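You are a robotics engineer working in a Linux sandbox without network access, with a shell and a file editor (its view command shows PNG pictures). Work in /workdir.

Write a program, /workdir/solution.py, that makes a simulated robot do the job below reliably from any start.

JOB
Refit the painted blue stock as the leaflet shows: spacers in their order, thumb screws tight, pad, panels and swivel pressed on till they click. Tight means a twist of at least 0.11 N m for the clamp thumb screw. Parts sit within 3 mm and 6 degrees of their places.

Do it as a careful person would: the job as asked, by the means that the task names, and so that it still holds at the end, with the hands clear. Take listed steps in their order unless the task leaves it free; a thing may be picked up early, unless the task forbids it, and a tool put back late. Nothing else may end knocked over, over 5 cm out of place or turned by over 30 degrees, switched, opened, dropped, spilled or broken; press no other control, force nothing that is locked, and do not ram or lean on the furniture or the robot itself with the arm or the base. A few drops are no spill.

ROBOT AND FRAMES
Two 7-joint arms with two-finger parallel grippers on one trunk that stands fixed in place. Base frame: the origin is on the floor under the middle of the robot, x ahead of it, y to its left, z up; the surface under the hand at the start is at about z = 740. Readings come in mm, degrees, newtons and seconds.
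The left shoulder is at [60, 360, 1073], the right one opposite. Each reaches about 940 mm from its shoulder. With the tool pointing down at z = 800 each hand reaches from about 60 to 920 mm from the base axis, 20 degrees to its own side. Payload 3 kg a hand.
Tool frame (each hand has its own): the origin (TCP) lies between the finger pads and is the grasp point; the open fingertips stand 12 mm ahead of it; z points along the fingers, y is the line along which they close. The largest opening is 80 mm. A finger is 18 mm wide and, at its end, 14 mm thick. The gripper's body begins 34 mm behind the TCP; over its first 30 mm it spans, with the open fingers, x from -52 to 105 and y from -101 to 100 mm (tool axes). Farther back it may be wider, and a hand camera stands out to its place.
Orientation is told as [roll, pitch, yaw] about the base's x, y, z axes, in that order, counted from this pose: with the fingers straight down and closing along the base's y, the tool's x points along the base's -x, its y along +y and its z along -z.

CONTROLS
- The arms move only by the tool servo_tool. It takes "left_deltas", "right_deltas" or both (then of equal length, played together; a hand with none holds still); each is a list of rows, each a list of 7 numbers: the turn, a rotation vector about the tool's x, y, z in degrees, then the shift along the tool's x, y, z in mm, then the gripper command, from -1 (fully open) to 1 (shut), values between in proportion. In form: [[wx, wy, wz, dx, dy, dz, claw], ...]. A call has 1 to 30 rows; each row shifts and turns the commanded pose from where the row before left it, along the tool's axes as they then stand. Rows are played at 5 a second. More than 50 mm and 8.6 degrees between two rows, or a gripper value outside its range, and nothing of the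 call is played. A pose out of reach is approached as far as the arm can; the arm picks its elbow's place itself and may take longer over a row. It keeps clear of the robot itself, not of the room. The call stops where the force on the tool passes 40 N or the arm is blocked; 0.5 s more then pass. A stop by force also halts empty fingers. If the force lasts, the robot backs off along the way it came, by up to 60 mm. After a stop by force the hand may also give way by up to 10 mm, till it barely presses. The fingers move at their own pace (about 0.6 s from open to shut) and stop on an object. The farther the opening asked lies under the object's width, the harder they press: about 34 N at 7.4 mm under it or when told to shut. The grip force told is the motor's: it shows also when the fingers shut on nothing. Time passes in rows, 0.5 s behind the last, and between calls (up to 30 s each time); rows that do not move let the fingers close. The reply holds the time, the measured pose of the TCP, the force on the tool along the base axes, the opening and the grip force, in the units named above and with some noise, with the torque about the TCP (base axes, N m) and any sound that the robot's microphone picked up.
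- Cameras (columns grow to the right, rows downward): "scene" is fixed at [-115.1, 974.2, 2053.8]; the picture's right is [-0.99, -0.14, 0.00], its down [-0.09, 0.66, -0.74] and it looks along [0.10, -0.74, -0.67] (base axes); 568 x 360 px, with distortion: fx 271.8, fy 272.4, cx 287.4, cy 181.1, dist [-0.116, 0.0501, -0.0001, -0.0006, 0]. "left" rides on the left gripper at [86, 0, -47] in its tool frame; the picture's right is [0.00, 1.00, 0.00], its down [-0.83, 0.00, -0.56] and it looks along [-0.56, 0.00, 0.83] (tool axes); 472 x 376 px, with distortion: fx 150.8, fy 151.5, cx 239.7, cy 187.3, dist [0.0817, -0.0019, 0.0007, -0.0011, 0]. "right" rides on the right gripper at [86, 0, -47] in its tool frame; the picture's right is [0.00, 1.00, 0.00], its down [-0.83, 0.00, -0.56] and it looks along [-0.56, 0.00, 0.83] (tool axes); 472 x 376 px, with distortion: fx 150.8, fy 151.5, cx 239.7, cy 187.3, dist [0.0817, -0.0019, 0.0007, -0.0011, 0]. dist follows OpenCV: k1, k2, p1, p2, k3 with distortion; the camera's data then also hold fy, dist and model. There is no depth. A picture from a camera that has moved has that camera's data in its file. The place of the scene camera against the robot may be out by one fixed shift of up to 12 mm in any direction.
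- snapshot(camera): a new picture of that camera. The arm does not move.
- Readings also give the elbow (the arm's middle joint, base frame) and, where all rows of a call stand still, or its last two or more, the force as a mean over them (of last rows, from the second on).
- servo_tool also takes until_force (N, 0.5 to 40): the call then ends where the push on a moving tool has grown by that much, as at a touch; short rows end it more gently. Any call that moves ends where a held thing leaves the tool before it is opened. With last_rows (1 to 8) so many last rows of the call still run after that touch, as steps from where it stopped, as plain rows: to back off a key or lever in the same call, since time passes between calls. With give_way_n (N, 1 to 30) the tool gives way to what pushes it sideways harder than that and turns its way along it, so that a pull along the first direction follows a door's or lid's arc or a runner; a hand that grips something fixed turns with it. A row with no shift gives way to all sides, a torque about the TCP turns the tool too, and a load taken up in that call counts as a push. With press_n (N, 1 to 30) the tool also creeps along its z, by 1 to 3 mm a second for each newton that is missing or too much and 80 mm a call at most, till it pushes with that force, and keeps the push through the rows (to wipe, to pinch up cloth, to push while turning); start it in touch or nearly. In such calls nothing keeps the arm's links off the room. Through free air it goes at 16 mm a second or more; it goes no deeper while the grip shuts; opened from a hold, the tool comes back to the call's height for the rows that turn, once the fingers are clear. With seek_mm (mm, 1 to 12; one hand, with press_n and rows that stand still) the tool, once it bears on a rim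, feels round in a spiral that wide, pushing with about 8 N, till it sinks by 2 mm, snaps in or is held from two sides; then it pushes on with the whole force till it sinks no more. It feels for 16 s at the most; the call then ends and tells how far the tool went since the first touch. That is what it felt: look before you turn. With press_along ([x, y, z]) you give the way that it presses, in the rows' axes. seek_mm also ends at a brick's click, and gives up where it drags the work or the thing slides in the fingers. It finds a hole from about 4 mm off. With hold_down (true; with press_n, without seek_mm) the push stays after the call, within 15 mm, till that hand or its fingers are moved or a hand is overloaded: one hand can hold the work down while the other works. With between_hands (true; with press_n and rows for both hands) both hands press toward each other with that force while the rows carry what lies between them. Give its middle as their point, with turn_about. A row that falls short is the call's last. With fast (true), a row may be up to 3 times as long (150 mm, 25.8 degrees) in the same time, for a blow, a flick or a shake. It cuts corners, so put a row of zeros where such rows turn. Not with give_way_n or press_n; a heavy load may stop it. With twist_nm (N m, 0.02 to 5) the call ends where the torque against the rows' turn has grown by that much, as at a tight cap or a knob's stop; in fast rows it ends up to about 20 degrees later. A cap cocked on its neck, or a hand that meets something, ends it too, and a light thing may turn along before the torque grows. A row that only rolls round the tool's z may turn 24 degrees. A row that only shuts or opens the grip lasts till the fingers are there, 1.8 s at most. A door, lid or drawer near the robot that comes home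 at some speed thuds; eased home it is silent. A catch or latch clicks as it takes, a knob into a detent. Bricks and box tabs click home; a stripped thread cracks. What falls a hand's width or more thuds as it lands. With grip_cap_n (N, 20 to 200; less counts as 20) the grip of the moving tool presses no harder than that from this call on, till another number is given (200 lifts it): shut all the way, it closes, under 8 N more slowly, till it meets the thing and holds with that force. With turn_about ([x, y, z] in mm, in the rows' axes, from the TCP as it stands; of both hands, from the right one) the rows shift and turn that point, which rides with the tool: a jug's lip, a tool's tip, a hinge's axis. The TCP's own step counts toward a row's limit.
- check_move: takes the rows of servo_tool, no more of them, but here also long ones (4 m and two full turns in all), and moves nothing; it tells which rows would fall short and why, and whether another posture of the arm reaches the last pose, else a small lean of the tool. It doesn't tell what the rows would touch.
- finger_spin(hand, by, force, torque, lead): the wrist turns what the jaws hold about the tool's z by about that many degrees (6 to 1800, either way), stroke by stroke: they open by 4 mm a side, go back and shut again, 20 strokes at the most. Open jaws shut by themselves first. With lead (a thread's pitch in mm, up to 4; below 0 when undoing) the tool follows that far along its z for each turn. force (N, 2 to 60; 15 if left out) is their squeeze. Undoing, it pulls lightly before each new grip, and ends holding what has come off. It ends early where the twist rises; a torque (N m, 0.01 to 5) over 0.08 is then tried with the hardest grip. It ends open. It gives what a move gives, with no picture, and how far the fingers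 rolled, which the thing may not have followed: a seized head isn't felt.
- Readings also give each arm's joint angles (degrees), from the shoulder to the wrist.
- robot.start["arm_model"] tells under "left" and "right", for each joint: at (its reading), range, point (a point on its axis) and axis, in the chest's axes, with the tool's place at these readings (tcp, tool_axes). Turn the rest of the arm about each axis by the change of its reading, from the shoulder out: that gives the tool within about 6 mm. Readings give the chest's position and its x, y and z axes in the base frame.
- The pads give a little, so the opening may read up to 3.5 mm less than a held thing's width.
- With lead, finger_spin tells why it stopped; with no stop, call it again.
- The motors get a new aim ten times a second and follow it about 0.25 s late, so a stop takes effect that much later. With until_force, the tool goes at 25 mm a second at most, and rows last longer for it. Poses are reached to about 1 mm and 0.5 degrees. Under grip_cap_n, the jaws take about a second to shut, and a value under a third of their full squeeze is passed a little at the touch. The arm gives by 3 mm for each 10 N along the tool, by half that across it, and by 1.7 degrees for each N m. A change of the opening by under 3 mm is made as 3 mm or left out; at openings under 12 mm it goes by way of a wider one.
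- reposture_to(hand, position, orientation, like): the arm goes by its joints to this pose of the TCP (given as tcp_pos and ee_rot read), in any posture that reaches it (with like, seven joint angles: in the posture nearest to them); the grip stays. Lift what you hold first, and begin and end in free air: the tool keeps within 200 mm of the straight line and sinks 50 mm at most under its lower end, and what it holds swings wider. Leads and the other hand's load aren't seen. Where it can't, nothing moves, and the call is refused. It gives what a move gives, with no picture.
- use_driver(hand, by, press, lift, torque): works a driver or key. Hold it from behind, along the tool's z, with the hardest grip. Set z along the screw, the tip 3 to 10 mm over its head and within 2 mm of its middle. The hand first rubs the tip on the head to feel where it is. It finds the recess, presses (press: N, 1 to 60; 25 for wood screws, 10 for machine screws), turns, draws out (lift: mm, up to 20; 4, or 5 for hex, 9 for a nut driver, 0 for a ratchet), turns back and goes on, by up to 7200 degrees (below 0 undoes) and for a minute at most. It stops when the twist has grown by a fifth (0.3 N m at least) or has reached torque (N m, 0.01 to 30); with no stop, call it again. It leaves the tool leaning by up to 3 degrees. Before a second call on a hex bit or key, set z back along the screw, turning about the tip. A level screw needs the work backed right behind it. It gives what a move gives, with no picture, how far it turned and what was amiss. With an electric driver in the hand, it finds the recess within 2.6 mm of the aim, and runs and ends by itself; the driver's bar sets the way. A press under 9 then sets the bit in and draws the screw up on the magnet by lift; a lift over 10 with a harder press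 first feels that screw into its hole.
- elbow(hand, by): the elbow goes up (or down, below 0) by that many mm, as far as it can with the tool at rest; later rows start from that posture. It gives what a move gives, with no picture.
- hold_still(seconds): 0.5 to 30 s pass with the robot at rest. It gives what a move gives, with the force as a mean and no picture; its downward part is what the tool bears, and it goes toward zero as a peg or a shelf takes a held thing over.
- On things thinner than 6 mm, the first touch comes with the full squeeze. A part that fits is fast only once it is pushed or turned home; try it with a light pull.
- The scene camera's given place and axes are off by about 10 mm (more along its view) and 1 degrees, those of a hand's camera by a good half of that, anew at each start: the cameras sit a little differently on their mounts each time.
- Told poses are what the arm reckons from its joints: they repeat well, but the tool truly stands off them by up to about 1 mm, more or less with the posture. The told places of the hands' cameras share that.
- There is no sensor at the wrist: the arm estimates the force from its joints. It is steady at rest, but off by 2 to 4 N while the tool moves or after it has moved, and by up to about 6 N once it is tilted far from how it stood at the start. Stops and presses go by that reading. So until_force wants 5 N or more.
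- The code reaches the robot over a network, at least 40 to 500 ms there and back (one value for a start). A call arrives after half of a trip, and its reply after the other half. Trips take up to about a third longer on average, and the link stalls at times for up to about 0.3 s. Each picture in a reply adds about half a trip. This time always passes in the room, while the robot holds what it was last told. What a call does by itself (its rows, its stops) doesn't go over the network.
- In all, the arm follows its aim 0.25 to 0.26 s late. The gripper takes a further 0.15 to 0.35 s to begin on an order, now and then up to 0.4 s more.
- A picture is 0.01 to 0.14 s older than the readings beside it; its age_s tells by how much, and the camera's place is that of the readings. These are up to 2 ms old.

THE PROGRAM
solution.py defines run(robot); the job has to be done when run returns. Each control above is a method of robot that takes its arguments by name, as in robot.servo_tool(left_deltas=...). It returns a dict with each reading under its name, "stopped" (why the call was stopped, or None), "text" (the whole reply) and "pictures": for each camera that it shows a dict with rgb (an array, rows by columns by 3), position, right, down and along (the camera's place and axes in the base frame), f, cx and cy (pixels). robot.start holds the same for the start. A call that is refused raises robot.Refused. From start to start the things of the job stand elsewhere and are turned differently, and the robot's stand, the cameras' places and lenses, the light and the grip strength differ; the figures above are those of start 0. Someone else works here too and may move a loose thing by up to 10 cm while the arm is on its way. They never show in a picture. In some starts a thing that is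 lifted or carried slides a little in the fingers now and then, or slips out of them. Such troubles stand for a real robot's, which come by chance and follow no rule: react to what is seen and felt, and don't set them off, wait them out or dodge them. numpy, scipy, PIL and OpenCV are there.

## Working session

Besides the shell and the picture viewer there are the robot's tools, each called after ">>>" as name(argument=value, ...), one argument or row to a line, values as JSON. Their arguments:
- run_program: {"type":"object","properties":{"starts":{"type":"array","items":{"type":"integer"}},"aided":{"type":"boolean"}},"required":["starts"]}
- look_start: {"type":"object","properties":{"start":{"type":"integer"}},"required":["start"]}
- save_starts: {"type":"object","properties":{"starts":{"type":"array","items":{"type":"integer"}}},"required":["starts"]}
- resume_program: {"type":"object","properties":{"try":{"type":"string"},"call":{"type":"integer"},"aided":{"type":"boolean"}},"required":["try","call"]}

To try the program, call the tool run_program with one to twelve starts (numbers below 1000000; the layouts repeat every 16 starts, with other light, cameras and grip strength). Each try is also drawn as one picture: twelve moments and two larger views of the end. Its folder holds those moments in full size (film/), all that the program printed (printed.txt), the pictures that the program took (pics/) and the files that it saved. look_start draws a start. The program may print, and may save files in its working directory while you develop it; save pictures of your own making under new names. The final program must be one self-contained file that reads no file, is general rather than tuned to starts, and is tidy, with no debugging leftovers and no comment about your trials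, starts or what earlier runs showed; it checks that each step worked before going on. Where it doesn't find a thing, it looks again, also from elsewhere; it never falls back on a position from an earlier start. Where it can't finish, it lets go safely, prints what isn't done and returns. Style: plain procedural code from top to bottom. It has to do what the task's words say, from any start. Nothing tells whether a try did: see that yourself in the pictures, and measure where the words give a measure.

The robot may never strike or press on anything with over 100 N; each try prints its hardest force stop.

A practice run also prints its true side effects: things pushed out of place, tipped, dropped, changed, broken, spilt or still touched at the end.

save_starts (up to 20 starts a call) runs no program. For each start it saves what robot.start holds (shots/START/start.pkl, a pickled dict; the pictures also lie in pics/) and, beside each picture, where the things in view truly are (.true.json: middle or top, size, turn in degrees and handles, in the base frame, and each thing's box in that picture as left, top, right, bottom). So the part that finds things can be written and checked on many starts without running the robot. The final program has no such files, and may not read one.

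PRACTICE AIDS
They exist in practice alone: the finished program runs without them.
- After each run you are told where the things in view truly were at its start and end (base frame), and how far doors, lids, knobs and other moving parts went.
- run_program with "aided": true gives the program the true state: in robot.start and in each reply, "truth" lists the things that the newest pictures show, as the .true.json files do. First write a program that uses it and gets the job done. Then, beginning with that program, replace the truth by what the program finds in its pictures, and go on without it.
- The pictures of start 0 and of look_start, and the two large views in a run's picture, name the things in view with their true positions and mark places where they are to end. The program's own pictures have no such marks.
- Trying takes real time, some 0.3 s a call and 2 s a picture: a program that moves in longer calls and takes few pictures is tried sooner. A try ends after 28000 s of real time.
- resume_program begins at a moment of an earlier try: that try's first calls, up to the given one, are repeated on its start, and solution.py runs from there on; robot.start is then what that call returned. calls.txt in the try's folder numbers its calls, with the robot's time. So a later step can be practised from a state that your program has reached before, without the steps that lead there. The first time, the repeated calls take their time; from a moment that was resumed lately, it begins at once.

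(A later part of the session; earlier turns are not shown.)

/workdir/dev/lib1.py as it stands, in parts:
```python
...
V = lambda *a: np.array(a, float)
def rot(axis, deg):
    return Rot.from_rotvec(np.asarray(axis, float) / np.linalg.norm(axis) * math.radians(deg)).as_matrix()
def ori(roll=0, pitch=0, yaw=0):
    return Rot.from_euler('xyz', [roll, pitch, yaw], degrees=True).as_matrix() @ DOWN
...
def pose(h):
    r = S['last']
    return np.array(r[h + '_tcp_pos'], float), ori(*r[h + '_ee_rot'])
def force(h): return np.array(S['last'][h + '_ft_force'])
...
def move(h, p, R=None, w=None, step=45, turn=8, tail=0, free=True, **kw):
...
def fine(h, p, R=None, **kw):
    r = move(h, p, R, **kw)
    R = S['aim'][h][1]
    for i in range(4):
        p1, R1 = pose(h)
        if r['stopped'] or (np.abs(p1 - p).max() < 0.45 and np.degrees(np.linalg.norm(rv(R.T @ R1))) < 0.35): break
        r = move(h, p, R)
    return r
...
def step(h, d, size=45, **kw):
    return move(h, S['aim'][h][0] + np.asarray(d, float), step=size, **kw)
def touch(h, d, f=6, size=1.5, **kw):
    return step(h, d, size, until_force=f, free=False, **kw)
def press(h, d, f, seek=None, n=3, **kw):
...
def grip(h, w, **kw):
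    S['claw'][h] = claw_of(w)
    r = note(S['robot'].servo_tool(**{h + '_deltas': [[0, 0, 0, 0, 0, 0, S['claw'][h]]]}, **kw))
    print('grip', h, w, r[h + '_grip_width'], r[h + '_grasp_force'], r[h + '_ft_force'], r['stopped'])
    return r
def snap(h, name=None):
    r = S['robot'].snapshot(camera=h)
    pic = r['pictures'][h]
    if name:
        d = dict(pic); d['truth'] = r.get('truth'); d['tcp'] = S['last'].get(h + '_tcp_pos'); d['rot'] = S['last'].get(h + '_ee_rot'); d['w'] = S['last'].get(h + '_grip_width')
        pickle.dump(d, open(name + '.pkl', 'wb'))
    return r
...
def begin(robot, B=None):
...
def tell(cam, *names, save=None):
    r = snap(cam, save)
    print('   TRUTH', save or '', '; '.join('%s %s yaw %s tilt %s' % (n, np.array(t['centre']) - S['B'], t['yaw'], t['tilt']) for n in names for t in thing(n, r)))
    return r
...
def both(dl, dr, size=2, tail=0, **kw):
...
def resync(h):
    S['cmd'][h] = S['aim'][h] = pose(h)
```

```bash
cd /workdir; cat dev/cam.py; cat dev/lay.py; cat mk.sh last.sh mont.py crop.py; ls runs; ls runs/003_start5/pics runs/004_start5/pics runs/004_start5 | head -120
```

```text
import numpy as np, cv2, pickle, math
from scipy.spatial.transform import Rotation as Rot
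from scipy.optimize import least_squares
def load(f): return pickle.load(open(f,'rb'))
def told(p):
    R=np.array([p['right'],p['down'],p['along']],float).T
    u,_,vt=np.linalg.svd(R)
    return u@vt, np.array(p['position'],float)
def camera(p,cal):
    R,c=told(p)
    cal=np.concatenate([cal,np.zeros(12-len(cal))])
    d=np.array(p['dist'],float).copy(); d[0]+=cal[10]; d[1]+=cal[11]
    return dict(R=R@Rot.from_rotvec(np.radians(cal[3:6])).as_matrix(), c=c+R@cal[:3], f=np.array([p['f']+cal[6],p['fy']+cal[7]]), pp=np.array([p['cx']+cal[8],p['cy']+cal[9]]), d=d, rgb=p['rgb'])
def project(C,P):
    q=(np.asarray(P,float)-C['c'])@C['R']
    z=np.maximum(q[...,2],1e-3); x=q[...,0]/z; y=q[...,1]/z
    r2=np.minimum(x*x+y*y,9); k1,k2,p1,p2,_=C['d']
    g=1+k1*r2+k2*r2*r2
    return np.stack([x*g+2*p1*x*y+p2*(r2+2*x*x), y*g+p1*(r2+2*y*y)+2*p2*x*y],-1)*C['f']+C['pp']
def rays(C,uv):
    m=(np.asarray(uv,float)-C['pp'])/C['f']; x=m[...,0].copy(); y=m[...,1].copy(); k1,k2,p1,p2,_=C['d']
    for _ in range(25):
        r2=x*x+y*y; g=1+k1*r2+k2*r2*r2
        x,y=(m[...,0]-2*p1*x*y-p2*(r2+2*x*x))/g,(m[...,1]-p1*(r2+2*y*y)-2*p2*x*y)/g
    d=np.stack([x,y,np.ones_like(x)],-1)@C['R'].T
    return d/np.linalg.norm(d,axis=-1,keepdims=True)
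def onplane(C,uv,z,axis=2):
    d=rays(C,uv); t=(z-C['c'][axis])/d[...,axis]
    return C['c']+d*t[...,None]
def ortho(C,o,u,v,nu,nv,res,interp=cv2.INTER_CUBIC):
    a,b=np.meshgrid(np.arange(nu)*res,np.arange(nv)*res)
    P=np.asarray(o,float)+a[...,None]*np.asarray(u,float)+b[...,None]*np.asarray(v,float)
    uv=project(C,P).astype(np.float32)
    return cv2.remap(C['rgb'],uv[...,0],uv[...,1],interp)
import json,numpy as np
def things(s):
    th={}
    for c in ('left','right','scene'):
        d=json.load(open(f'shots/{s}/pics/000_{c}.true.json'))
        for t in d['things']: th[(t['name'],tuple(t['centre']))]=t
    return list(th.values())
if __name__=='__main__':
  for s in range(16):
    T=things(s); B=np.array([t for t in T if t['name']=='beige work board'][0]['centre'])*[1,1,0]
    f=lambda n:' '.join('(%d,%d,%d y%d t%d)'%(*(np.array(t['centre'])-B),t['yaw'],t['tilt']) for t in T if n in t['name'])
    print(s,B[:2],'leaf',f('leaflet'),'cheek',f('cheek'),'scr',f('screw'),'car',f('carbon'),'rub',f('rubber'))
#!/bin/sh
cat "$@" > /workdir/solution.py
#!/bin/sh
cut -c1-${1:-260} $(ls -d /workdir/runs/*/ | tail -1)printed.txt
import sys, pickle, numpy as np
from PIL import Image, ImageDraw
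# usage: mont.py out cols scale rot180 files...
out, cols, sc, r180 = sys.argv[1], int(sys.argv[2]), float(sys.argv[3]), int(sys.argv[4])
ims=[]
for f in sys.argv[5:]:
    im = Image.fromarray(pickle.load(open(f,'rb'))['rgb']) if f.endswith('.pkl') else Image.open(f).convert('RGB')
    if r180: im=im.rotate(180)
    im=im.resize((int(im.width*sc),int(im.height*sc)),Image.BICUBIC)
    ImageDraw.Draw(im).text((3,3),f.split('/')[-1],fill=(255,255,0))
    ims.append(im)
w,h=max(i.width for i in ims),max(i.height for i in ims)
W=Image.new('RGB',(w*cols,h*((len(ims)+cols-1)//cols)))
for i,im in enumerate(ims): W.paste(im,((i%cols)*w,(i//cols)*h))
W.save(out)
import sys, pickle, numpy as np
from PIL import Image, ImageDraw
# crop.py out cols scale cx cy w h files (rotated 180 first)
out, cols, sc = sys.argv[1], int(sys.argv[2]), float(sys.argv[3])
cx,cy,w,h=map(int,sys.argv[4:8])
ims=[]
for f in sys.argv[8:]:
    im = Image.fromarray(pickle.load(open(f,'rb'))['rgb']) if f.endswith('.pkl') else Image.open(f).convert('RGB')
    im=im.crop((cx-w//2,cy-h//2,cx+w//2,cy+h//2)).rotate(180)
    im=Image.fromarray((255*(np.asarray(im)/255.)**0.7).astype(np.uint8))
    im=im.resize((int(im.width*sc),int(im.height*sc)),Image.BICUBIC)
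    ImageDraw.Draw(im).text((3,3),f.split('/')[-1],fill=(255,255,0))
    ims.append(im)
w,h=max(i.width for i in ims),max(i.height for i in ims)
W=Image.new('RGB',(w*cols,h*((len(ims)+cols-1)//cols)))
for i,im in enumerate(ims): W.paste(im,((i%cols)*w,(i//cols)*h))
W.save(out)
002_start1
003_start5
004_start5
005_start5
006_start5
007_start5
008_start5
009_start5
010_start5
011_start5
012_start5
013_start5
014_start5
015_start5
016_start5
017_start5
018_start5
019_start5
020_start5
021_start5
022_start5
runs/003_start5/pics:
000_left.json
000_left.png
000_right.json
000_right.png
000_scene.json
000_scene.png
003_left.json
003_left.png
006_left.json
006_left.png
008_left.json
008_left.png
010_left.json
010_left.png
012_left.json
012_left.png
014_left.json
014_left.png
016_left.json
016_left.png
019_left.json
019_left.png
021_left.json
021_left.png
023_left.json
023_left.png
025_left.json
025_left.png
027_left.json
027_left.png
030_left.json
030_left.png

runs/004_start5:
butta.pkl
buttb.pkl
calls.txt
cara.pkl
carb.pkl
carc.pkl
cheeka.pkl
cheekb.pkl
comb0.pkl
comb1.pkl
comb2.pkl
film
film.png
pics
printed.txt
ruba.pkl
rubb.pkl
rubc.pkl
scr0a.pkl
scr0b.pkl
scr0c.pkl
scr1a.pkl
scr1b.pkl
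scr1c.pkl
solution.py
spa.pkl
spb.pkl
spc.pkl
spd.pkl
sw0.pkl
sw1.pkl
sw2.pkl
top0.pkl
top1.pkl
top2.pkl
top3.pkl
top4.pkl
top5.pkl
topall.pkl

runs/004_start5/pics:
000_left.json
000_left.png
000_right.json
000_right.png
000_scene.json
000_scene.png
005_left.json
005_left.png
009_left.json
009_left.png
014_left.json
014_left.png
018_left.json
018_left.png
023_left.json
023_left.png
026_left.json
026_left.png
030_left.json
030_left.png
034_left.json
034_left.png
038_left.json
038_left.png
043_left.json
043_left.png
048_left.json
048_left.png
052_left.json
052_left.png
057_left.json
057_left.png
062_left.json
062_left.png
066_left.json
066_left.png
072_left.json
072_left.png
076_left.json
076_left.png
081_left.json
081_left.png
086_left.json
086_left.png
```

```bash
cd /workdir; cat dev/e8.py; cat dev/e3.py | head -60; ls start0/pics; cat runs/022_start5/printed.txt | cut -c1-240
```

```text
def run(robot):
    B = begin(robot)
    h, o = 'left', 'right'
    move(o, B + [80, -380, 900], ori(), w=0)
    for name, R in (('down25', ori(0, -25, 0)), ('up45', rot(Y, -45) @ ori(0, 0, 180))):
        R = rot(Z, 5.5) @ R
        if name == 'up45':
            move(h, B + [-50, 50, 950], ori(0, 0, 90)); move(h, B + [-50, 50, 950], ori(0, 0, 180))
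        move(h, B + [-15, -145, 900], R, w=26); move(h, B + [-15, -145, 830], R)
        print(name, pose(h)[0] - B, S['last']['left_joint angles'], S['last']['left_elbow'])
        for yaw in (0, 90, -90, 180):
            for roll in (0, 25, 45, 65):
                for pitch in (0, 20):
                    Q = rot(X, roll) @ rot(Y, pitch) @ ori(0, 0, yaw)
                    mid = [(B + [80, -380, 900], ori(0, 0, 90))] if yaw == 180 else []
                    print(' ', yaw, roll, pitch, check(o, *mid, (B + [80, -330, 850], Q), (B + [80, -172, 823], Q)))
def run(robot):
    begin(robot)
    P = np.array([500., -20, 1000])
    R = rot([0,0,1], -90) @ ori(0, -45, 0)
    d = R @ LOOK
    cam_at('left', P + [0, 0, 20] - d * 330, R)
    for yaw, w in ((0, 80), (90, 80), (90, 26), (90, 0), (180, 0)):
        move('right', P, rot([0,0,1], yaw) @ ori(), w=w, tail=4)
        snap('left', f'hand_{yaw}_{w}')
        print(S['last']['right_tcp_pos'], S['last']['right_ee_rot'], S['last']['right_grip_width'])
    move('right', P, rot([0,0,1], 90) @ ori(), w=26, tail=4)
    for dist in (250, 200, 170, 150):
        cam_at('left', P + [0, 0, 10] - d * dist, R)
        snap('left', f'near_{dist}')
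        print(S['last']['text'])
    for w in (80, 60, 40, 20, 8, 0):
        grip('left', w); grip('left', w); snap('left', f'own_{w}')
000_left.json
000_left.png
000_right.json
000_right.png
000_scene.json
000_scene.png
grip right 0 24.6 38.3 [-1.7, -0.3, 1.7] None
move right to [  46.  -151.   849.5] at [  46.1 -149.6  847.1] rot [-0.1  0.2  0. ] F [0.2, 0.7, -0.9] w 31.7 
   TRUTH pad0 pad [  45. -150.  771.] yaw 0.0 tilt 90; butt stock [ 45.  75. 785.] yaw -90.0 tilt 0
[ 123.  -155.7  777.3] [ -32.9 -153.   779.9]
[49.7, 46.2, -10.0, 99.0, -2.6, 26.4, 45.4] [4.8, 59.6, 17.4, 74.8, 14.2, 45.7, 2.9]
   TRUTH pad1 pad [  45. -150.  771.] yaw 0.0 tilt 90
both [3. 0. 0.] [-3.  0.  0.] L [ -33.6 -152.8  779.5] [-0.6 -0.9  0.2] R [ 123.8 -155.4  777.8] [-0.6 -0.7  0.2] 
both [3.  0.3 0.2] [-3.  -0.3 -0.6] L [ -32.8 -153.7  779.6] [-4.9 -0.1  1.3] R [ 122.4 -156.3  777.9] [ 3.1 -2.5 -0.3] 
both [3.  1.7 0. ] [-3.   1.1 -0.8] L [ -32.1 -152.2  778.9] [-10.4  -0.7   1. ] R [ 122.  -155.6  778. ] [ 8.3 -1.  -1.9] 
both [ 3.  -0.6  1.1] [-3.   0.  -0.9] L [ -32.  -152.9  778.5] [-15.7  -0.6   0.7] R [ 121.2 -156.   778.4] [14.1 -2.1 -0.9] 
   TRUTH pad2 pad [  45. -150.  771.] yaw 0.0 tilt 90
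both [ 0.   0.3 -0.4] [ 0.   0.4 -2.5] L [ -32.1 -152.9  778.6] [-15.6  -0.7   0.8] R [ 121.  -156.1  777.6] [13.4 -2.7  2.2] 
both [0, 0, -1] [0, 0, -1] L [ -32.3 -153.3  777.1] [-18.8   0.1   1.3] R [ 122.2 -155.5  776.6] [16.9 -1.4  2.4] 
both [ 1.1  0.  13.4] [ 1.1  0.  13.4] L [ -32.3 -153.7  790.8] [-19.9   0.   -0.9] R [ 122.9 -156.8  787.8] [18.9 -0.3 -2.9] 
both [ 1.1  0.4 -0.3] [0.4 1.3 2.2] L [ -31.2 -153.3  790.2] [-20.   -0.7   0.3] R [ 123.8 -155.9  790.4] [19.2 -1.2 -2.3] 
both [-0.   0.   0.3] [-0.5  0.4 -0.4] L [ -31.2 -153.3  790.2] [-20.   -0.7   0.3] R [ 123.8 -155.9  790.5] [19.3 -1.2 -2.5] 
both [-0.   0.   0.3] [-0.5  0.4 -0.5] L [ -31.8 -153.5  790.3] [-21.   -0.4   0.5] R [ 123.3 -155.3  789.9] [19.4 -0.7 -1.2] 
   TRUTH pad4 pad [  46. -151.  787.] yaw 1.0 tilt 90
both [0, 3, 0] [0, 3, 0] L [ -31.7 -150.4  790.2] [-21.7  -0.6   0.1] R [ 123.2 -152.4  790.4] [21.6 -1.5 -0.8] 
both [0, 3, 0] [0, 3, 0] L [ -31.6 -147.   790.3] [-21.1  -0.4   0.1] R [ 123.5 -149.4  790.2] [19.6 -2.3 -1.4] 
both [0, 3, 0] [0, 3, 0] L [ -31.7 -144.4  790.6] [-21.9  -1.3  -0.2] R [ 123.5 -146.6  790.4] [20.6 -2.2 -0.9] 
both [0, 3, 0] [0, 3, 0] L [ -31.7 -144.3  790.9] [-19.2  -6.   -1.7] R [ 123.4 -146.3  789.9] [20.1 -7.6 -1.2] 
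both [0, 3, 0] [0, 3, 0] L [ -31.3 -141.5  791.7] [-17.9  -6.9  -1. ] R [ 123.9 -142.6  790.5] [20.  -6.7 -0.7] 
both [0, 3, 0] [0, 3, 0] L [ -31.1 -139.3  791.2] [-16.7  -7.5  -1.1] R [ 124.2 -140.9  790.5] [20.7 -7.7 -1. ] 
both [0, 3, 0] [0, 3, 0] L [ -31.5 -136.2  790.9] [-18.7  -8.7  -1.1] R [ 124.2 -138.3  790.8] [20.  -7.6 -0.6] 
   TRUTH pad5 pad [  47. -138.  789.] yaw 4.0 tilt 83; butt stock [ 45.  76. 785.] yaw -90.0 tilt 0
both [-16, 0, 0] [16, 0, 0] L [ -39.3 -129.8  793.6] [-0.5  0.5  0.6] R [ 130.8 -130.9  786.1] [-0.7 -0.8  0.5] 
   TRUTH pad6 pad [  47. -138.  779.] yaw 4.0 tilt 94; butt stock [ 45.  76. 785.] yaw -90.0 tilt 0
move left to [ 40.  90. 812.] at [ 40.8  90.  816.4] rot [0.  0.  0.1] F [0.2, 0.0, 0.0] w 0.0 row 7 (left hand): TOUCH
press left 25 None at [ 41.   90.  816.4] moved [0.2 0.  0. ] rot [-0.1 -0.1 -0. ] F [-9.9, 3.7, 23.8] w 0.0 t 239.0 None
move right to [  46.  -157.8  790.5] at [  46.8 -169.2  791.3] rot [0.1 0.  0. ] F [-1.3, -3.7, 1.0] w 0.0 row 17 (right hand): TOUCH
   TRUTH  pad [  47. -137.  779.] yaw 6.0 tilt 94; work board [  0.   2. 764.] yaw -90.0 tilt 0; butt stock [ 45.  76. 785.] yaw -90.0 tilt 0
press right 12 None at [  47.1 -167.3  791.4] moved [0.3 1.9 0.1] rot [ 0.   0.1 -0. ] F [-4.2, -10.5, 2.2] w 0.0 t 247.8 None
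   TRUTH  pad [  47. -137.  779.] yaw 6.0 tilt 93; work board [  0.   2. 764.] yaw -90.0 tilt 0; butt stock [ 45.  76. 785.] yaw -90.0 tilt 0
press right 16 None at [  47.  -166.4  791.6] moved [-0.1  0.9  0.2] rot [-0.1  0.1  0. ] F [-4.3, -14.4, 2.3] w 0.0 t 249.1 None
   TRUTH  pad [  48. -137.  779.] yaw 7.0 tilt 93; work board [  0.   2. 764.] yaw -90.0 tilt 0; butt stock [ 45.  76. 785.] yaw -90.0 tilt 0
press right 20 None at [  47.5 -165.2  791.6] moved [0.5 1.2 0. ] rot [-0.2  0.1 -0.1] F [-3.5, -20.7, 2.6] w 0.0 t 250.4 None
   TRUTH  pad [  49. -137.  779.] yaw 7.0 tilt 93; work board [  0.   2. 764.] yaw -90.0 tilt 0; butt stock [ 46.  76. 785.] yaw -90.0 tilt 0
press right 25 None at [  48.5 -164.1  791.8] moved [1.  1.1 0.2] rot [-0.3  0.1 -0.1] F [-4.4, -23.2, 2.6] w 0.0 t 251.7 None
   TRUTH  pad [  49. -137.  779.] yaw 7.0 tilt 92; work board [  0.   2. 764.] yaw -90.0 tilt 0; butt stock [ 46.  76. 785.] yaw -90.0 tilt 0
press right 30 None at [  48.7 -162.7  791.8] moved [0.2 1.4 0. ] rot [-0.4  0.1 -0.1] F [-6.0, -29.0, 2.7] w 0.0 t 253.0 None
   TRUTH  pad [  50. -136.  779.] yaw 7.0 tilt 92; work board [  0.   2. 764.] yaw -90.0 tilt 0; butt stock [ 46.  76. 785.] yaw -90.0 tilt 0
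move right to [  48.7 -187.7  791.8] at [  46.7 -173.5  790.5] rot [ 0.1 -0.3  0. ] F [-1.1, 0.2, -0.4] w 0.0 
move left to [ 42.2  90.3 876.4] at [ 40.1  89.6 863.4] rot [ 0.1  0.2 -0.2] F [-1.4, -1.1, 1.1] w 0.0 
   TRUTH pad7 pad [  49. -137.  779.] yaw 7.0 tilt 92; work board [  0.   2. 764.] yaw -90.0 tilt 0; butt stock [ 46.  76. 785.] yaw -90.0 tilt 0
```

View /workdir/runs/022_start5/film.png

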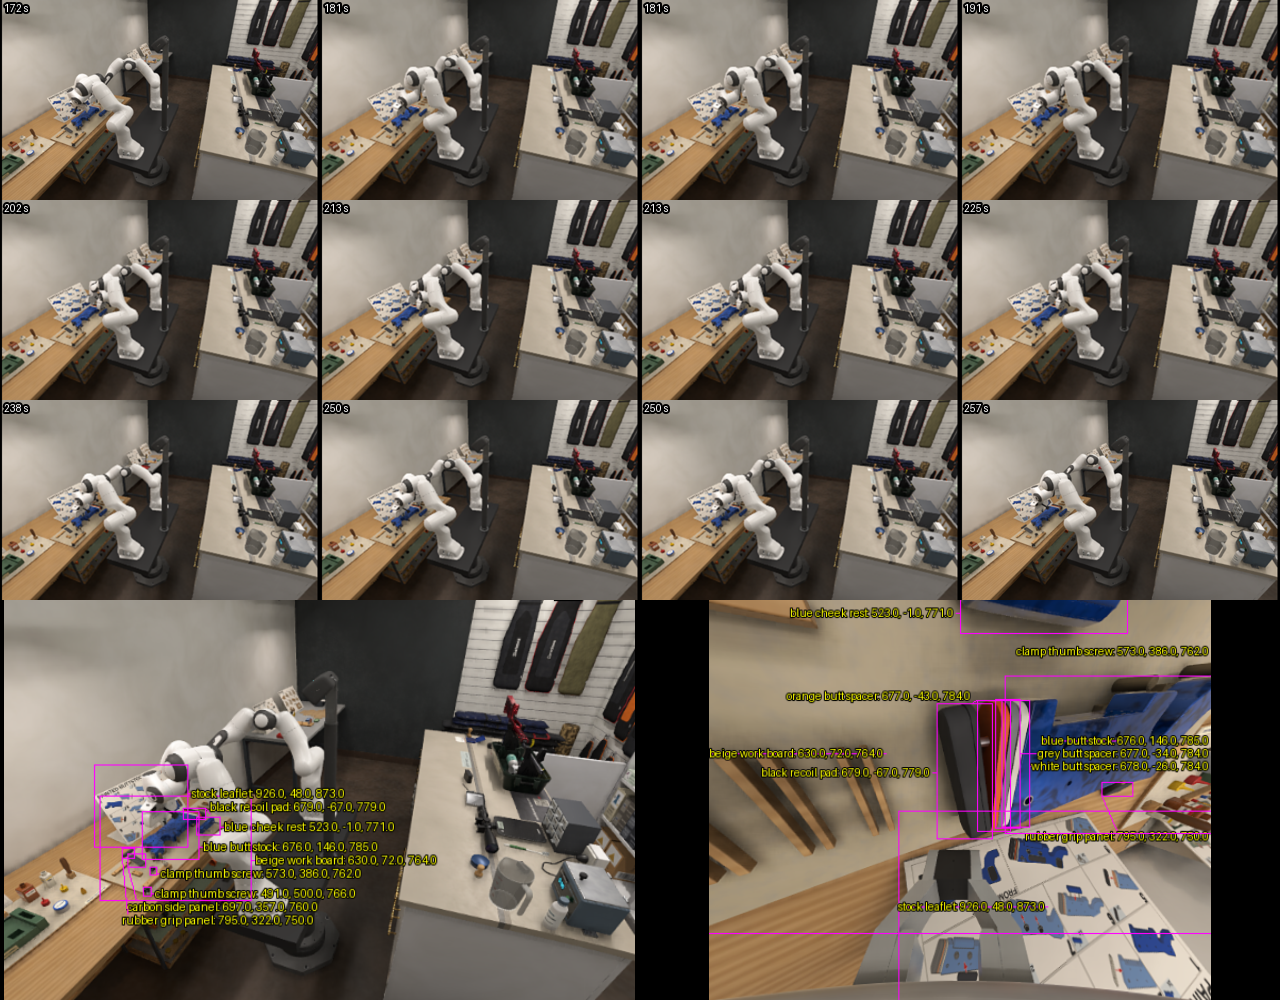

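```bash
cd /workdir; cat > dev/e9.py <<'EOF'
def goto2(pl, pr, n=2, size=3):
    for i in range(n):
        el, er = pl - pose('left')[0], pr - pose('right')[0]
        if i and max(np.abs(el).max(), np.abs(er).max()) < 0.4: break
        both(el, er, size, 2)
def run(robot):
    B = begin(robot, [630, 70, 0])
    h, o = 'right', 'left'
    pad = V(685, -317.3, 771.5)
    RL, RR = ori(0, -12, 0), rot(X, 25) @ ori(0, 4, 0)
    move(o, B + [-40, 150, 900], RL, w=0)
    move(h, pose(h)[0] + [0, 0, 30], ori())
    move(h, pad + [0, 0, 90], ori(), w=44)
    D = 18
    fine(h, pad + [0, 0, D])
    grip(h, 0)
    step(h, [0, 0, 20], 5); step(h, [0, 0, 50])
    pad = V(676, -60 - 13 - 8, 771.5)
    move(h, pad + [0, 0, D + 60]); fine(h, pad + [0, 0, D + 2]); step(h, [0, 0, -2])
    step(h, [0, 0, 0], w=32, tail=3)
    step(h, [0, 0, 60])
    tell(h, 'pad', 'butt stock', save='pad0')
    pr = pad + [67.5, -2, 0] - RR @ V(9, 0, 7)
    pl = pad + [-67.5, -2, -2] - RL @ V(-9, 0, 12.5)
    move(h, pr + [4, 0, 70], RR, w=0); fine(h, pr + [4, 0, 0])
    move(o, pl + [-4, 0, 90]); fine(o, pl + [-4, 0, 0])
    L0, R0 = pose(o)[0], pose(h)[0]
    yz = V(0, 1, 1)
    for i in range(5):
        both([2.8, 0, 0] + (L0 - pose(o)[0]) * yz * 1.2, [-2.8, 0, 0] + (R0 - pose(h)[0]) * yz * 1.2, 1, 2)
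    tell(h, 'pad', save='pad2'); snap(o, 'pad3')
    L1, R1 = pose(o)[0], pose(h)[0]
    dx = pr[0] + 0.3 - R1[0]
    def place(d):
        for i in range(4):
            el, er = L1 + d - pose(o)[0], R1 + d - pose(h)[0]
            el[0] = er[0] = (el[0] + er[0]) / 2
            if i and max(np.abs(el).max(), np.abs(er).max()) < 0.45: break
            both(el, er, 3, 2)
    place(V(dx, 3, 13.4))
    tell(h, 'pad', save='pad4'); snap(o, 'pad4l')
    for off in ((0, 0), (0, -1), (0, 1), (1, 0), (-1, 0), (0, -2), (0, 2), (2, 0), (-2, 0), (0, 0)):
        print('OFFSET', off)
        place(V(dx + off[0], 4, 13.4 + off[1]))
        tell(h, 'pad')
        for i in range(3):
            both([0, 2.5, 0], [0, 2.5, 0], 1, 2)
            if force(h)[1] + force(o)[1] < -9: break
        tell(h, 'pad', 'butt stock')
        both([0, -2.5 * (i + 1), 0], [0, -2.5 * (i + 1), 0], 1, 2)
EOF
./mk.sh dev/lib1.py dev/e9.py
```

```text
(no output)
```

>>> resume_program(
  try="009_start5",
  call=128,
  aided=true,
)

```text
start 5: the program ran to its end; ended at 330 s after 128 calls; force stops 0; side effects: painted pad is still touched; picture: runs/023_start5/film.png
truly, at the start (base frame, mm): white butt spacer middle [685.0, -264.0, 771.0], turned 0.0 degrees; grey butt spacer middle [685.0, -159.0, 771.0], turned 0.0 degrees; orange butt spacer middle [685.0, -212.0, 771.0], turned 0.0 degrees; blue cheek rest middle [523.0, -3.0, 771.0], turned 88.0 degrees; black recoil pad middle [685.0, -318.0, 771.0], turned 0.0 degrees; clamp thumb screw middle [492.0, 499.0, 766.0], turned -131.0 degrees; clamp thumb screw middle [573.0, 384.0, 762.0], turned -104.0 degrees; carbon side panel middle [697.0, 355.0, 760.0], turned 167.0 degrees; rubber grip panel middle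 [795.0, 322.0, 750.0], turned -1.0 degrees; push button swivel middle [519.0, 345.0, 784.0], turned 0.0 degrees; blue butt stock middle [676.0, 143.0, 785.0], turned -90.0 degrees; beige work board middle [630.0, 70.0, 764.0], turned -90.0 degrees; brass rod guide middle [765.0, 595.0, 767.0], turned -90.0 degrees; wooden rod handle middle [910.0, 545.0, 811.0], turned -90.0 degrees
truly, at the end (base frame, mm): white butt spacer middle [678.0, -26.0, 784.0], turned 0.0 degrees; grey butt spacer middle [678.0, -34.0, 784.0], turned 0.0 degrees; orange butt spacer middle [678.0, -42.0, 784.0], turned 0.0 degrees; blue cheek rest middle [523.0, -2.0, 771.0], turned 88.0 degrees; black recoil pad middle [678.0, -79.0, 787.0], turned 2.0 degrees; clamp thumb screw middle [491.0, 500.0, 766.0], turned -131.0 degrees; clamp thumb screw middle [573.0, 385.0, 762.0], turned -104.0 degrees; carbon side panel middle [697.0, 356.0, 760.0], turned 167.0 degrees; rubber grip panel middle [795.0, 322.0, 750.0], turned -1.0 degrees; beige work board middle [630.0, 71.0, 764.0], turned -90.0 degrees; stock leaflet middle [926.0, 48.0, 873.0], turned -97.0 degrees; blue butt stock middle [675.0, 145.0, 785.0], turned -90.0 degrees; big lens cover middle [649.0, -94.0, 396.0], turned 0.0 degrees; scope mount jig middle [725.0, 70.0, 404.0], turned -90.0 degrees
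 pad [  50. -149.  787.] yaw 2.0 tilt 101
both [0, 2.5, 0] [0, 2.5, 0] L [ -29.  -147.3  794.3] [-24.3  -0.3   1.4] R [ 126.8 -150.   790.5] [22.5 -1.1  0.3] 
both [0, 2.5, 0] [0, 2.5, 0] L [ -29.2 -144.6  794. ] [-23.9  -0.2   1.4] R [ 126.9 -147.5  790.2] [21.9 -1.  -1.5] 
both [0, 2.5, 0] [0, 2.5, 0] L [ -29.1 -143.6  794.7] [-25.1  -2.    0.7] R [ 126.9 -147.8  790.1] [22.1 -4.8 -1.7] 
   TRUTH  pad [  50. -144.  787.] yaw 1.0 tilt 101; butt stock [ 45.  75. 785.] yaw -90.0 tilt 0
both [0, -7.5, 0] [0, -7.5, 0] L [ -29.2 -149.7  794.6] [-25.    0.2   0.8] R [ 126.8 -152.2  790.8] [24.5 -0.1 -0.6] 
OFFSET (-2, 0)
both [-3.6  0.3 -1.1] [-3.6  0.4  0.2] L [ -33.  -149.3  793.1] [-23.1  -0.7   0.9] R [ 123.1 -151.9  790.4] [23.8 -1.5 -1.6] 
both [ 0.2 -0.1  0.4] [0.2 0.1 0.6] L [ -33.  -149.3  793.2] [-23.   -0.7   0.9] R [ 123.1 -151.9  790.4] [23.8 -1.5 -1.7] 
both [ 0.2 -0.1  0.3] [0.2 0.1 0.6] L [ -32.7 -149.6  793.4] [-22.9  -0.8   0.7] R [ 123.2 -152.1  791.3] [23.  -1.4 -1.9] 
   TRUTH  pad [  46. -149.  787.] yaw 2.0 tilt 101
both [0, 2.5, 0] [0, 2.5, 0] L [ -32.6 -146.9  793.7] [-24.   -0.7   0.3] R [ 123.1 -149.7  791.5] [23.8 -1.8 -1.7] 
both [0, 2.5, 0] [0, 2.5, 0] L [ -32.7 -145.   794.5] [-25.   -0.9   0.9] R [ 123.4 -147.7  791.9] [24.  -3.5 -1.2] 
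both [0, 2.5, 0] [0, 2.5, 0] L [ -32.5 -143.9  793.9] [-25.4  -1.2   1.2] R [ 123.5 -147.8  791.6] [23.2 -7.4 -0.5] 
   TRUTH  pad [  46. -144.  787.] yaw 2.0 tilt 101; butt stock [ 45.  75. 785.] yaw -90.0 tilt 0
both [0, -7.5, 0] [0, -7.5, 0] L [ -33.  -149.5  793.2] [-25.6   0.6   0.2] R [ 122.9 -151.4  791.9] [23.7 -1.2 -1.3] 
OFFSET (0, 0)
both [2.3 0.1 0.3] [ 2.3 -0.4 -0.9] L [ -30.4 -150.   794.1] [-25.4   1.2   0.3] R [ 125.8 -151.4  790.7] [22.4 -1.7 -1. ] 
both [-0.5  0.6 -0.6] [-0.5 -0.4  0.3] L [ -30.4 -149.5  793.6] [-26.3   1.4   0.6] R [ 125.4 -151.9  791. ] [22.9 -1.3 -1. ] 
   TRUTH  pad [  48. -149.  787.] yaw 2.0 tilt 101
both [0, 2.5, 0] [0, 2.5, 0] L [ -30.7 -146.6  793.2] [-25.3   0.6   0.5] R [ 125.5 -149.3  791.7] [22.9 -1.2  0.1] 
both [0, 2.5, 0] [0, 2.5, 0] L [ -30.5 -144.5  793.8] [-25.3   0.1   0.5] R [ 125.5 -147.8  791.3] [23.3 -2.6 -0.3] 
both [0, 2.5, 0] [0, 2.5, 0] L [ -30.9 -142.9  794. ] [-24.5  -1.6   0.3] R [ 125.3 -148.   791.1] [21.2 -7.5 -1.2] 
   TRUTH  pad [  48. -144.  787.] yaw 1.0 tilt 101; butt stock [ 45.  75. 785.] yaw -90.0 tilt 0
both [0, -7.5, 0] [0, -7.5, 0] L [ -30.6 -149.3  793.7] [-26.2  -0.3  -0.7] R [ 125.3 -151.2  791.1] [23.5 -0.8 -0.1]
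```

```bash
cd /workdir; ./last.sh 200
```

```text
grip right 0 24.6 38.2 [0.8, -1.1, 0.1] None
   TRUTH pad0 pad [  47. -150.  771.] yaw 0.0 tilt 90; butt stock [ 45.  75. 785.] yaw -90.0 tilt 0
both [2.8 0.  0. ] [-2.8  0.   0. ] L [ -33.6 -152.8  780.4] [ 0.1 -1.   0.4] R [ 124.6 -155.3  776.8] [ 0.  -1.6 -0.6] 
both [ 2.8 -0.2  0.2] [-2.8 -0.2 -0.1] L [ -32.8 -154.   780.1] [-4.8 -0.6  0.9] R [ 122.8 -156.4  777.7] [ 4.7 -1.3 -0.2] 
both [2.8 1.2 0.6] [-2.8  1.1 -1.2] L [ -32.9 -153.2  780. ] [-9.7 -0.8  1.3] R [ 121.5 -155.7  777.7] [ 7.6 -1.5 -1.4] 
both [2.8 0.2 0.7] [-2.8  0.2 -1.2] L [ -32.  -153.7  779.9] [-15.5  -0.4   1.2] R [ 120.9 -157.   777.9] [14.1 -1.  -0.4] 
both [2.8 0.8 0.8] [-2.8  1.8 -1.4] L [ -31.6 -153.4  780.1] [-18.8  -0.4   1.1] R [ 120.5 -155.8  777.6] [16.9 -2.1  2.2] 
   TRUTH pad2 pad [  45. -150.  772.] yaw 1.0 tilt 90
both [ 2.8  3.  13.4] [ 2.8  3.  13.4] L [ -31.5 -151.5  791.2] [-25.8  -0.3   0.7] R [ 124.8 -153.4  790.7] [24.9 -0.2 -1.5] 
both [0.6 1.1 2.3] [0.6 0.6 0.3] L [ -31.3 -151.1  791.7] [-24.1  -0.4  -0.1] R [ 125.2 -152.5  791.1] [23.8 -1.5 -2. ] 
both [0.3 0.7 1.8] [ 0.3 -0.3 -0.1] L [ -31.1 -150.1  793.9] [-24.9   0.4   0.6] R [ 125.1 -153.1  790.6] [23.5 -1.2 -1.9] 
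   TRUTH pad4 pad [  48. -146.  784.] yaw 0.0 tilt 90
OFFSET (0, 0)
both [ 0.2  0.7 -0.4] [0.2 1.3 0.4] L [ -30.3 -149.4  793.8] [-25.9  -0.3   0.8] R [ 125.8 -151.8  790.7] [23.3 -1.1 -1.7] 
both [-0.5  0.  -0.3] [-0.5  0.   0.3] L [ -31.4 -149.4  793.2] [-24.9  -0.6   0.5] R [ 125.1 -152.2  791.7] [24.1 -1.2 -1.4] 
both [0.4 0.  0.3] [ 0.4  0.4 -0.7] L [ -31.3 -149.5  793.3] [-24.6  -0.7   0.7] R [ 125.1 -151.   790.8] [23.2 -1.6 -1.6] 
both [0.3 0.1 0.2] [ 0.3 -0.8  0.2] L [ -30.1 -149.4  793.8] [-25.4  -0.2   0. ] R [ 125.9 -152.4  790.5] [24.1 -1.6 -2.3] 
   TRUTH  pad [  49. -146.  784.] yaw 0.0 tilt 90
both [0, 2.5, 0] [0, 2.5, 0] L [ -30.5 -147.1  793.6] [-24.5  -1.5   1.6] R [ 125.7 -149.2  790.5] [22.8 -0.9 -1.2] 
both [0, 2.5, 0] [0, 2.5, 0] L [ -30.4 -145.   793.9] [-25.2  -1.5   0.7] R [ 125.5 -147.4  790.3] [23.7 -2.3 -2.1] 
both [0, 2.5, 0] [0, 2.5, 0] L [ -30.8 -143.2  793.9] [-24.2  -0.5   0.5] R [ 125.5 -143.4  790.9] [24.  -2.2 -2.1] 
   TRUTH  pad [  48. -138.  784.] yaw 1.0 tilt 92; butt stock [ 45.  75. 785.] yaw -90.0 tilt 0
both [0, -7.5, 0] [0, -7.5, 0] L [ -30.6 -149.8  793.8] [-24.8   0.9   0.7] R [ 125.5 -151.3  791.3] [22.   0.2 -1.3] 
OFFSET (0, -1)
both [-0.2  0.4 -1.3] [-0.2 -0.5 -1.3] L [ -31.  -149.5  792.3] [-24.6   1.1   0.5] R [ 125.3 -151.8  789.6] [23.7 -1.3 -0.3] 
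   TRUTH  pad [  48. -146.  783.] yaw 1.0 tilt 92
both [0, 2.5, 0] [0, 2.5, 0] L [ -30.6 -147.1  792.1] [-23.8  -0.7  -0.5] R [ 125.5 -148.5  789.9] [22.5 -1.3 -0.9] 
both [0, 2.5, 0] [0, 2.5, 0] L [ -30.6 -144.9  793.1] [-24.4  -1.    0. ] R [ 125.4 -146.5  790. ] [23.  -1.1 -1.4] 
both [0, 2.5, 0] [0, 2.5, 0] L [ -30.7 -142.2  793.2] [-23.5  -0.8   1.1] R [ 125.3 -143.6  789.7] [21.8 -1.2 -1. ] 
   TRUTH  pad [  48. -138.  784.] yaw 1.0 tilt 94; butt stock [ 45.  75. 785.] yaw -90.0 tilt 0
both [0, -7.5, 0] [0, -7.5, 0] L [ -30.9 -149.4  791.9] [-24.5  -0.6   0.8] R [ 125.2 -150.5  789.6] [23.4 -0.3 -0.5] 
OFFSET (0, 1)
both [0.1 0.  2.6] [ 0.1 -1.3  2.4] L [ -31.  -149.6  795. ] [-24.8  -1.1  -0.4] R [ 125.  -151.8  791.9] [22.9 -0.7 -1.9] 
both [ 0.2  0.2 -0.5] [0.2 0.  0.1] L [ -30.2 -148.8  794.7] [-25.   -1.1  -0.3] R [ 125.9 -152.1  792.1] [23.  -0.8 -1.8] 
both [-0.6 -0.6 -0.2] [-0.6  0.3 -0.1] L [ -31.2 -149.9  794.5] [-25.3  -0.5   0.3] R [ 124.9 -152.   791.9] [23.3 -1.  -1.7] 
both [0.4 0.5 0. ] [0.4 0.2 0.1] L [ -30.8 -149.1  793.9] [-26.2  -0.4   0.5] R [ 125.2 -152.2  792.2] [24.  -0.5 -2.2] 
   TRUTH  pad [  48. -146.  785.] yaw 0.0 tilt 94
both [0, 2.5, 0] [0, 2.5, 0] L [ -30.8 -146.7  794.3] [-25.7  -0.6   0.4] R [ 125.4 -148.9  791.7] [23.4 -1.8 -0.7] 
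both [0, 2.5, 0] [0, 2.5, 0] L [ -30.7 -144.7  794.1] [-24.5  -0.9   0.5] R [ 125.7 -147.4  791.8] [21.9 -2.9 -1.9] 
both [0, 2.5, 0] [0, 2.5, 0] L [ -31.1 -142.6  794.5] [-26.2  -0.6   0.4] R [ 125.  -142.8  791.8] [22.6 -1.4 -2.3] 
   TRUTH  pad [  48. -137.  785.] yaw 1.0 tilt 91; butt stock [ 45.  75. 785.] yaw -90.0 tilt 0
both [0, -7.5, 0] [0, -7.5, 0] L [ -30.9 -148.8  794.2] [-25.9  -0.2  -0.5] R [ 125.4 -150.5  792.2] [23.4 -0.5 -2.4] 
OFFSET (1, 0)
both [ 1.  -0.6 -0.7] [ 1.  -1.3 -1.2] L [ -29.3 -149.9  793.5] [-24.8  -0.7   0.2] R [ 126.7 -152.   791. ] [23.2  0.2 -0.7] 
both [-0.5  0.5  0. ] [-0.5  0.2  0. ] L [ -30.2 -149.   793.7] [-25.8  -0.3   0.5] R [ 125.8 -151.8  791.2] [22.9 -0.1 -0.4] 
   TRUTH  pad [  49. -145.  784.] yaw 0.0 tilt 90
both [0, 2.5, 0] [0, 2.5, 0] L [ -30.5 -146.9  793.8] [-24.   -1.1   0.4] R [ 125.7 -148.6  790.8] [22.9 -0.7 -1.3] 
both [0, 2.5, 0] [0, 2.5, 0] L [ -30.3 -144.9  793.9] [-24.9  -1.4   0.3] R [ 125.6 -146.2  790.4] [22.3 -1.9 -0.9] 
both [0, 2.5, 0] [0, 2.5, 0] L [ -30.1 -143.1  793.7] [-26.3  -1.2   0.6] R [ 125.9 -143.7  791. ] [23.4 -1.9 -1.5] 
   TRUTH  pad [  49. -138.  785.] yaw 1.0 tilt 90; butt stock [ 45.  75. 785.] yaw -90.0 tilt 0
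both [0, -7.5, 0] [0, -7.5, 0] L [ -30.5 -149.4  793.5] [-24.6  -1.2   0.9] R [ 125.7 -150.8  790.4] [23.1 -0.5 -1.9] 
OFFSET (-1, 0)
both [-1.4  0.   0. ] [-1.4 -1.   0.6] L [ -31.5 -149.   792.9] [-24.1  -1.1   0.5] R [ 124.2 -152.   791.4] [22.5 -0.3 -0.6] 
both [-0.1 -0.4  0.6] [-0.1  0.2 -0.4] L [ -31.5 -149.5  793.4] [-24.5  -1.2   0.7] R [ 124.2 -152.1  791.3] [22.7 -0.1 -0.9] 
   TRUTH  pad [  47. -146.  784.] yaw 0.0 tilt 91
both [0, 2.5, 0] [0, 2.5, 0] L [ -31.6 -147.4  793.9] [-23.9  -0.9   1. ] R [ 124.4 -149.3  791. ] [23.6 -0.6 -1.9] 
both [0, 2.5, 0] [0, 2.5, 0] L [ -31.2 -145.5  794.3] [-23.4  -0.6   0.9] R [ 124.5 -147.8  789.9] [23.8 -3.1 -2.8] 
both [0, 2.5, 0] [0, 2.5, 0] L [ -31.4 -143.1  794.5] [-24.1  -0.6   1.3] R [ 125.  -146.6  789.9] [24.  -5.7 -3.1] 
   TRUTH  pad [  47. -142.  784.] yaw 1.0 tilt 92; butt stock [ 45.  75. 785.] yaw -90.0 tilt 0
both [0, -7.5, 0] [0, -7.5, 0] L [ -31.9 -150.   794.6] [-23.7   0.5   1. ] R [ 124.3 -150.5  790.9] [22.5 -1.  -2.3] 
OFFSET (0, -2)
both [ 1.   0.6 -3.1] [ 1.  -1.3 -1.9] L [ -30.8 -149.4  790.7] [-26.   -0.2   1.3] R [ 125.4 -152.3  789.1] [25.9 -0.3 -1. ] 
both [-0.1  0.   0.8] [-0.1  0.5 -0.1] L [ -31.1 -148.9  791.1] [-25.3   0.    1.4] R [ 125.1 -152.2  789. ] [24.3 -0.4 -0.8] 
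both [ 0.2 -0.5  0.4] [0.2 0.4 0. ] L [ -30.7 -150.   792.2] [-25.   -0.4   1.2] R [ 125.1 -151.1  789.2] [24.1  0.  -0.3] 
both [ 0.   0.6 -0.7] [ 0.  -0.7 -0.2] L [ -31.  -149.3  791. ] [-25.9  -0.4   1.1] R [ 125.1 -151.8  788.8] [24.  -0.7 -1.8] 
   TRUTH  pad [  48. -146.  782.] yaw 0.0 tilt 93
both [0, 2.5, 0] [0, 2.5, 0] L [ -30.8 -146.7  791.2] [-25.1  -0.3   2.1] R [ 125.5 -149.7  788.5] [23.4 -0.2 -2.2] 
both [0, 2.5, 0] [0, 2.5, 0] L [ -31.  -144.6  791.9] [-24.7  -0.1   1.9] R [ 125.1 -147.5  788.9] [24.3 -3.  -0.8] 
both [0, 2.5, 0] [0, 2.5, 0] L [ -30.9 -142.7  791.9] [-25.7  -1.3   1.3] R [ 125.2 -143.7  788.4] [25.4 -1.  -1.8] 
   TRUTH  pad [  48. -139.  782.] yaw 1.0 tilt 103; butt stock [ 45.  75. 785.] yaw -90.0 tilt 0
both [0, -7.5, 0] [0, -7.5, 0] L [ -30.7 -149.4  791.2] [-24.9   0.2   1.1] R [ 125.1 -150.7  788.9] [24.8 -0.2 -1.8] 
OFFSET (0, 2)
both [0.  0.  4.3] [ 0.  -1.1  4.1] L [ -31.  -149.4  796.1] [-24.9  -0.5   1. ] R [ 125.2 -152.3  792.1] [25.   0.  -1.3] 
both [ 0.1  0.  -0.6] [0.1 0.5 0.9] L [ -30.4 -148.9  795.6] [-25.3  -0.8   0.8] R [ 125.7 -151.3  793.2] [24.4 -0.2 -1.5] 
both [-0.4 -0.5 -0.1] [-0.4 -0.5 -0.2] L [ -30.9 -149.4  795.2] [-24.7  -0.7   0.8] R [ 125.4 -152.1  793.5] [24.8 -0.6 -1.3] 
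both [-0.   0.   0.3] [-0.   0.3 -0.5] L [ -31.2 -149.4  795.1] [-25.2  -0.9   1. ] R [ 125.2 -151.8  792.8] [24.2 -0.6 -0.9] 
   TRUTH  pad [  48. -147.  786.] yaw 0.0 tilt 103
both [0, 2.5, 0] [0, 2.5, 0] L [ -31.  -147.4  795.3] [-23.8  -1.4   0.1] R [ 124.9 -149.1  793.1] [23.8 -1.4 -1.3] 
both [0, 2.5, 0] [0, 2.5, 0] L [ -30.5 -145.   795.4] [-22.9  -1.3   0.1] R [ 125.4 -148.1  792. ] [23.9 -4.4 -2.7] 
both [0, 2.5, 0] [0, 2.5, 0] L [ -30.7 -143.2  795.3] [-24.6  -3.3   0. ] R [ 125.2 -148.4  792.2] [24.5 -8.6 -2.7] 
   TRUTH  pad [  48. -144.  788.] yaw 1.0 tilt 101; butt stock [ 45.  75. 785.] yaw -90.0 tilt 0
both [0, -7.5, 0] [0, -7.5, 0] L [ -30.8 -148.9  795.6] [-23.9   1.2   0.6] R [ 125.2 -151.   793.1] [22.8 -0.3  0.1] 
OFFSET (2, 0)
both [ 2.  -0.5 -2.1] [ 2.  -0.8 -2.1] L [ -28.6 -149.6  792.9] [-25.3   1.4   2.3] R [ 127.4 -152.   791.2] [23.4 -0.3 -0.2] 
both [-0.2  0.2  0.6] [-0.2  0.2 -0.2] L [ -28.6 -149.5  792.9] [-25.2   1.5   2.2] R [ 127.4 -152.   791.2] [23.2 -0.1 -0.4] 
both [-0.2  0.1  0.6] [-0.2  0.2 -0.2] L [ -29.  -149.6  793.7] [-24.3   0.5   1.4] R [ 127.2 -151.7  791. ] [23.4 -1.2 -0.5] 
   TRUTH  pad [  50. -149.  787.] yaw 2.0 tilt 101
both [0, 2.5, 0] [0, 2.5, 0] L [ -29.  -147.3  794.3] [-24.3  -0.3   1.4] R [ 126.8 -150.   790.5] [22.5 -1.1  0.3] 
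both [0, 2.5, 0] [0, 2.5, 0] L [ -29.2 -144.6  794. ] [-23.9  -0.2   1.4] R [ 126.9 -147.5  790.2] [21.9 -1.  -1.5] 
both [0, 2.5, 0] [0, 2.5, 0] L [ -29.1 -143.6  794.7] [-25.1  -2.    0.7] R [ 126.9 -147.8  790.1] [22.1 -4.8 -1.7] 
   TRUTH  pad [  50. -144.  787.] yaw 1.0 tilt 101; butt stock [ 45.  75. 785.] yaw -90.0 tilt 0
both [0, -7.5, 0] [0, -7.5, 0] L [ -29.2 -149.7  794.6] [-25.    0.2   0.8] R [ 126.8 -152.2  790.8] [24.5 -0.1 -0.6] 
OFFSET (-2, 0)
both [-3.6  0.3 -1.1] [-3.6  0.4  0.2] L [ -33.  -149.3  793.1] [-23.1  -0.7   0.9] R [ 123.1 -151.9  790.4] [23.8 -1.5 -1.6] 
both [ 0.2 -0.1  0.4] [0.2 0.1 0.6] L [ -33.  -149.3  793.2] [-23.   -0.7   0.9] R [ 123.1 -151.9  790.4] [23.8 -1.5 -1.7] 
both [ 0.2 -0.1  0.3] [0.2 0.1 0.6] L [ -32.7 -149.6  793.4] [-22.9  -0.8   0.7] R [ 123.2 -152.1  791.3] [23.  -1.4 -1.9] 
   TRUTH  pad [  46. -149.  787.] yaw 2.0 tilt 101
both [0, 2.5, 0] [0, 2.5, 0] L [ -32.6 -146.9  793.7] [-24.   -0.7   0.3] R [ 123.1 -149.7  791.5] [23.8 -1.8 -1.7] 
both [0, 2.5, 0] [0, 2.5, 0] L [ -32.7 -145.   794.5] [-25.   -0.9   0.9] R [ 123.4 -147.7  791.9] [24.  -3.5 -1.2] 
both [0, 2.5, 0] [0, 2.5, 0] L [ -32.5 -143.9  793.9] [-25.4  -1.2   1.2] R [ 123.5 -147.8  791.6] [23.2 -7.4 -0.5] 
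   TRUTH  pad [  46. -144.  787.] yaw 2.0 tilt 101; butt stock [ 45.  75. 785.] yaw -90.0 tilt 0
both [0, -7.5, 0] [0, -7.5, 0] L [ -33.  -149.5  793.2] [-25.6   0.6   0.2] R [ 122.9 -151.4  791.9] [23.7 -1.2 -1.3] 
OFFSET (0, 0)
both [2.3 0.1 0.3] [ 2.3 -0.4 -0.9] L [ -30.4 -150.   794.1] [-25.4   1.2   0.3] R [ 125.8 -151.4  790.7] [22.4 -1.7 -1. ] 
both [-0.5  0.6 -0.6] [-0.5 -0.4  0.3] L [ -30.4 -149.5  793.6] [-26.3   1.4   0.6] R [ 125.4 -151.9  791. ] [22.9 -1.3 -1. ] 
   TRUTH  pad [  48. -149.  787.] yaw 2.0 tilt 101
both [0, 2.5, 0] [0, 2.5, 0] L [ -30.7 -146.6  793.2] [-25.3   0.6   0.5] R [ 125.5 -149.3  791.7] [22.9 -1.2  0.1] 
both [0, 2.5, 0] [0, 2.5, 0] L [ -30.5 -144.5  793.8] [-25.3   0.1   0.5] R [ 125.5 -147.8  791.3] [23.3 -2.6 -0.3] 
both [0, 2.5, 0] [0, 2.5, 0] L [ -30.9 -142.9  794. ] [-24.5  -1.6   0.3] R [ 125.3 -148.   791.1] [21.2 -7.5 -1.2] 
   TRUTH  pad [  48. -144.  787.] yaw 1.0 tilt 101; butt stock [ 45.  75. 785.] yaw -90.0 tilt 0
both [0, -7.5, 0] [0, -7.5, 0] L [ -30.6 -149.3  793.7] [-26.2  -0.3  -0.7] R [ 125.3 -151.2  791.1] [23.5 -0.8 -0.1] 
```

```bash
cd /workdir; python3 - <<'EOF'
s=open('dev/e9.py').read()
i=s.index("    for off in")
s=s[:i]+'''    place(V(dx, 4, 13.4))
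    for i in range(9):
        both([0, 2.5, 0], [0, 2.5, 0], 1, 2)
        if force(h)[1] + force(o)[1] < -14: break
    tell(h, 'pad', 'butt stock', save='pad5'); snap(o, 'pad5l')
    both([-16, -2, 0], [16, -2, 0], 2, 2)
    tell(h, 'pad', 'butt stock', save='pad6')
    resync(o); resync(h); step(o, [-15, 0, 70]); move(o, B + [-20, 90, 880], ori())
    move(o, B + [40, 90, 822])
    touch(o, [0, 0, -10], 5)
    press(o, -Z, 25, hold_down=True)
    step(h, [0, 0, 60])
    RP = rot(X, 25) @ ori()
    tip = lambda p: V(*p) - RP @ V(0, 13.8, 12.5)
    move(h, tip([676, -100, 840]), RP); move(h, tip([676, -100, 785]))
    touch(h, [0, 30, 0], 8)
    tell(h, 'pad', 'work board', 'butt stock')
    for f in (10, 14, 18, 22, 26, 30):
        press(h, Y, f)
        tell(h, 'pad', 'work board', 'butt stock')
    step(h, [0, -25, 0]); step(h, [0, 0, 80])
    resync(o)
    step(o, [0, 0, 60])
    tell(h, 'pad', 'work board', 'butt stock', save='pad7')
'''
open('dev/e10.py','w').write(s)
EOF
./mk.sh dev/lib1.py dev/e10.py
```

```text
(no output)
```

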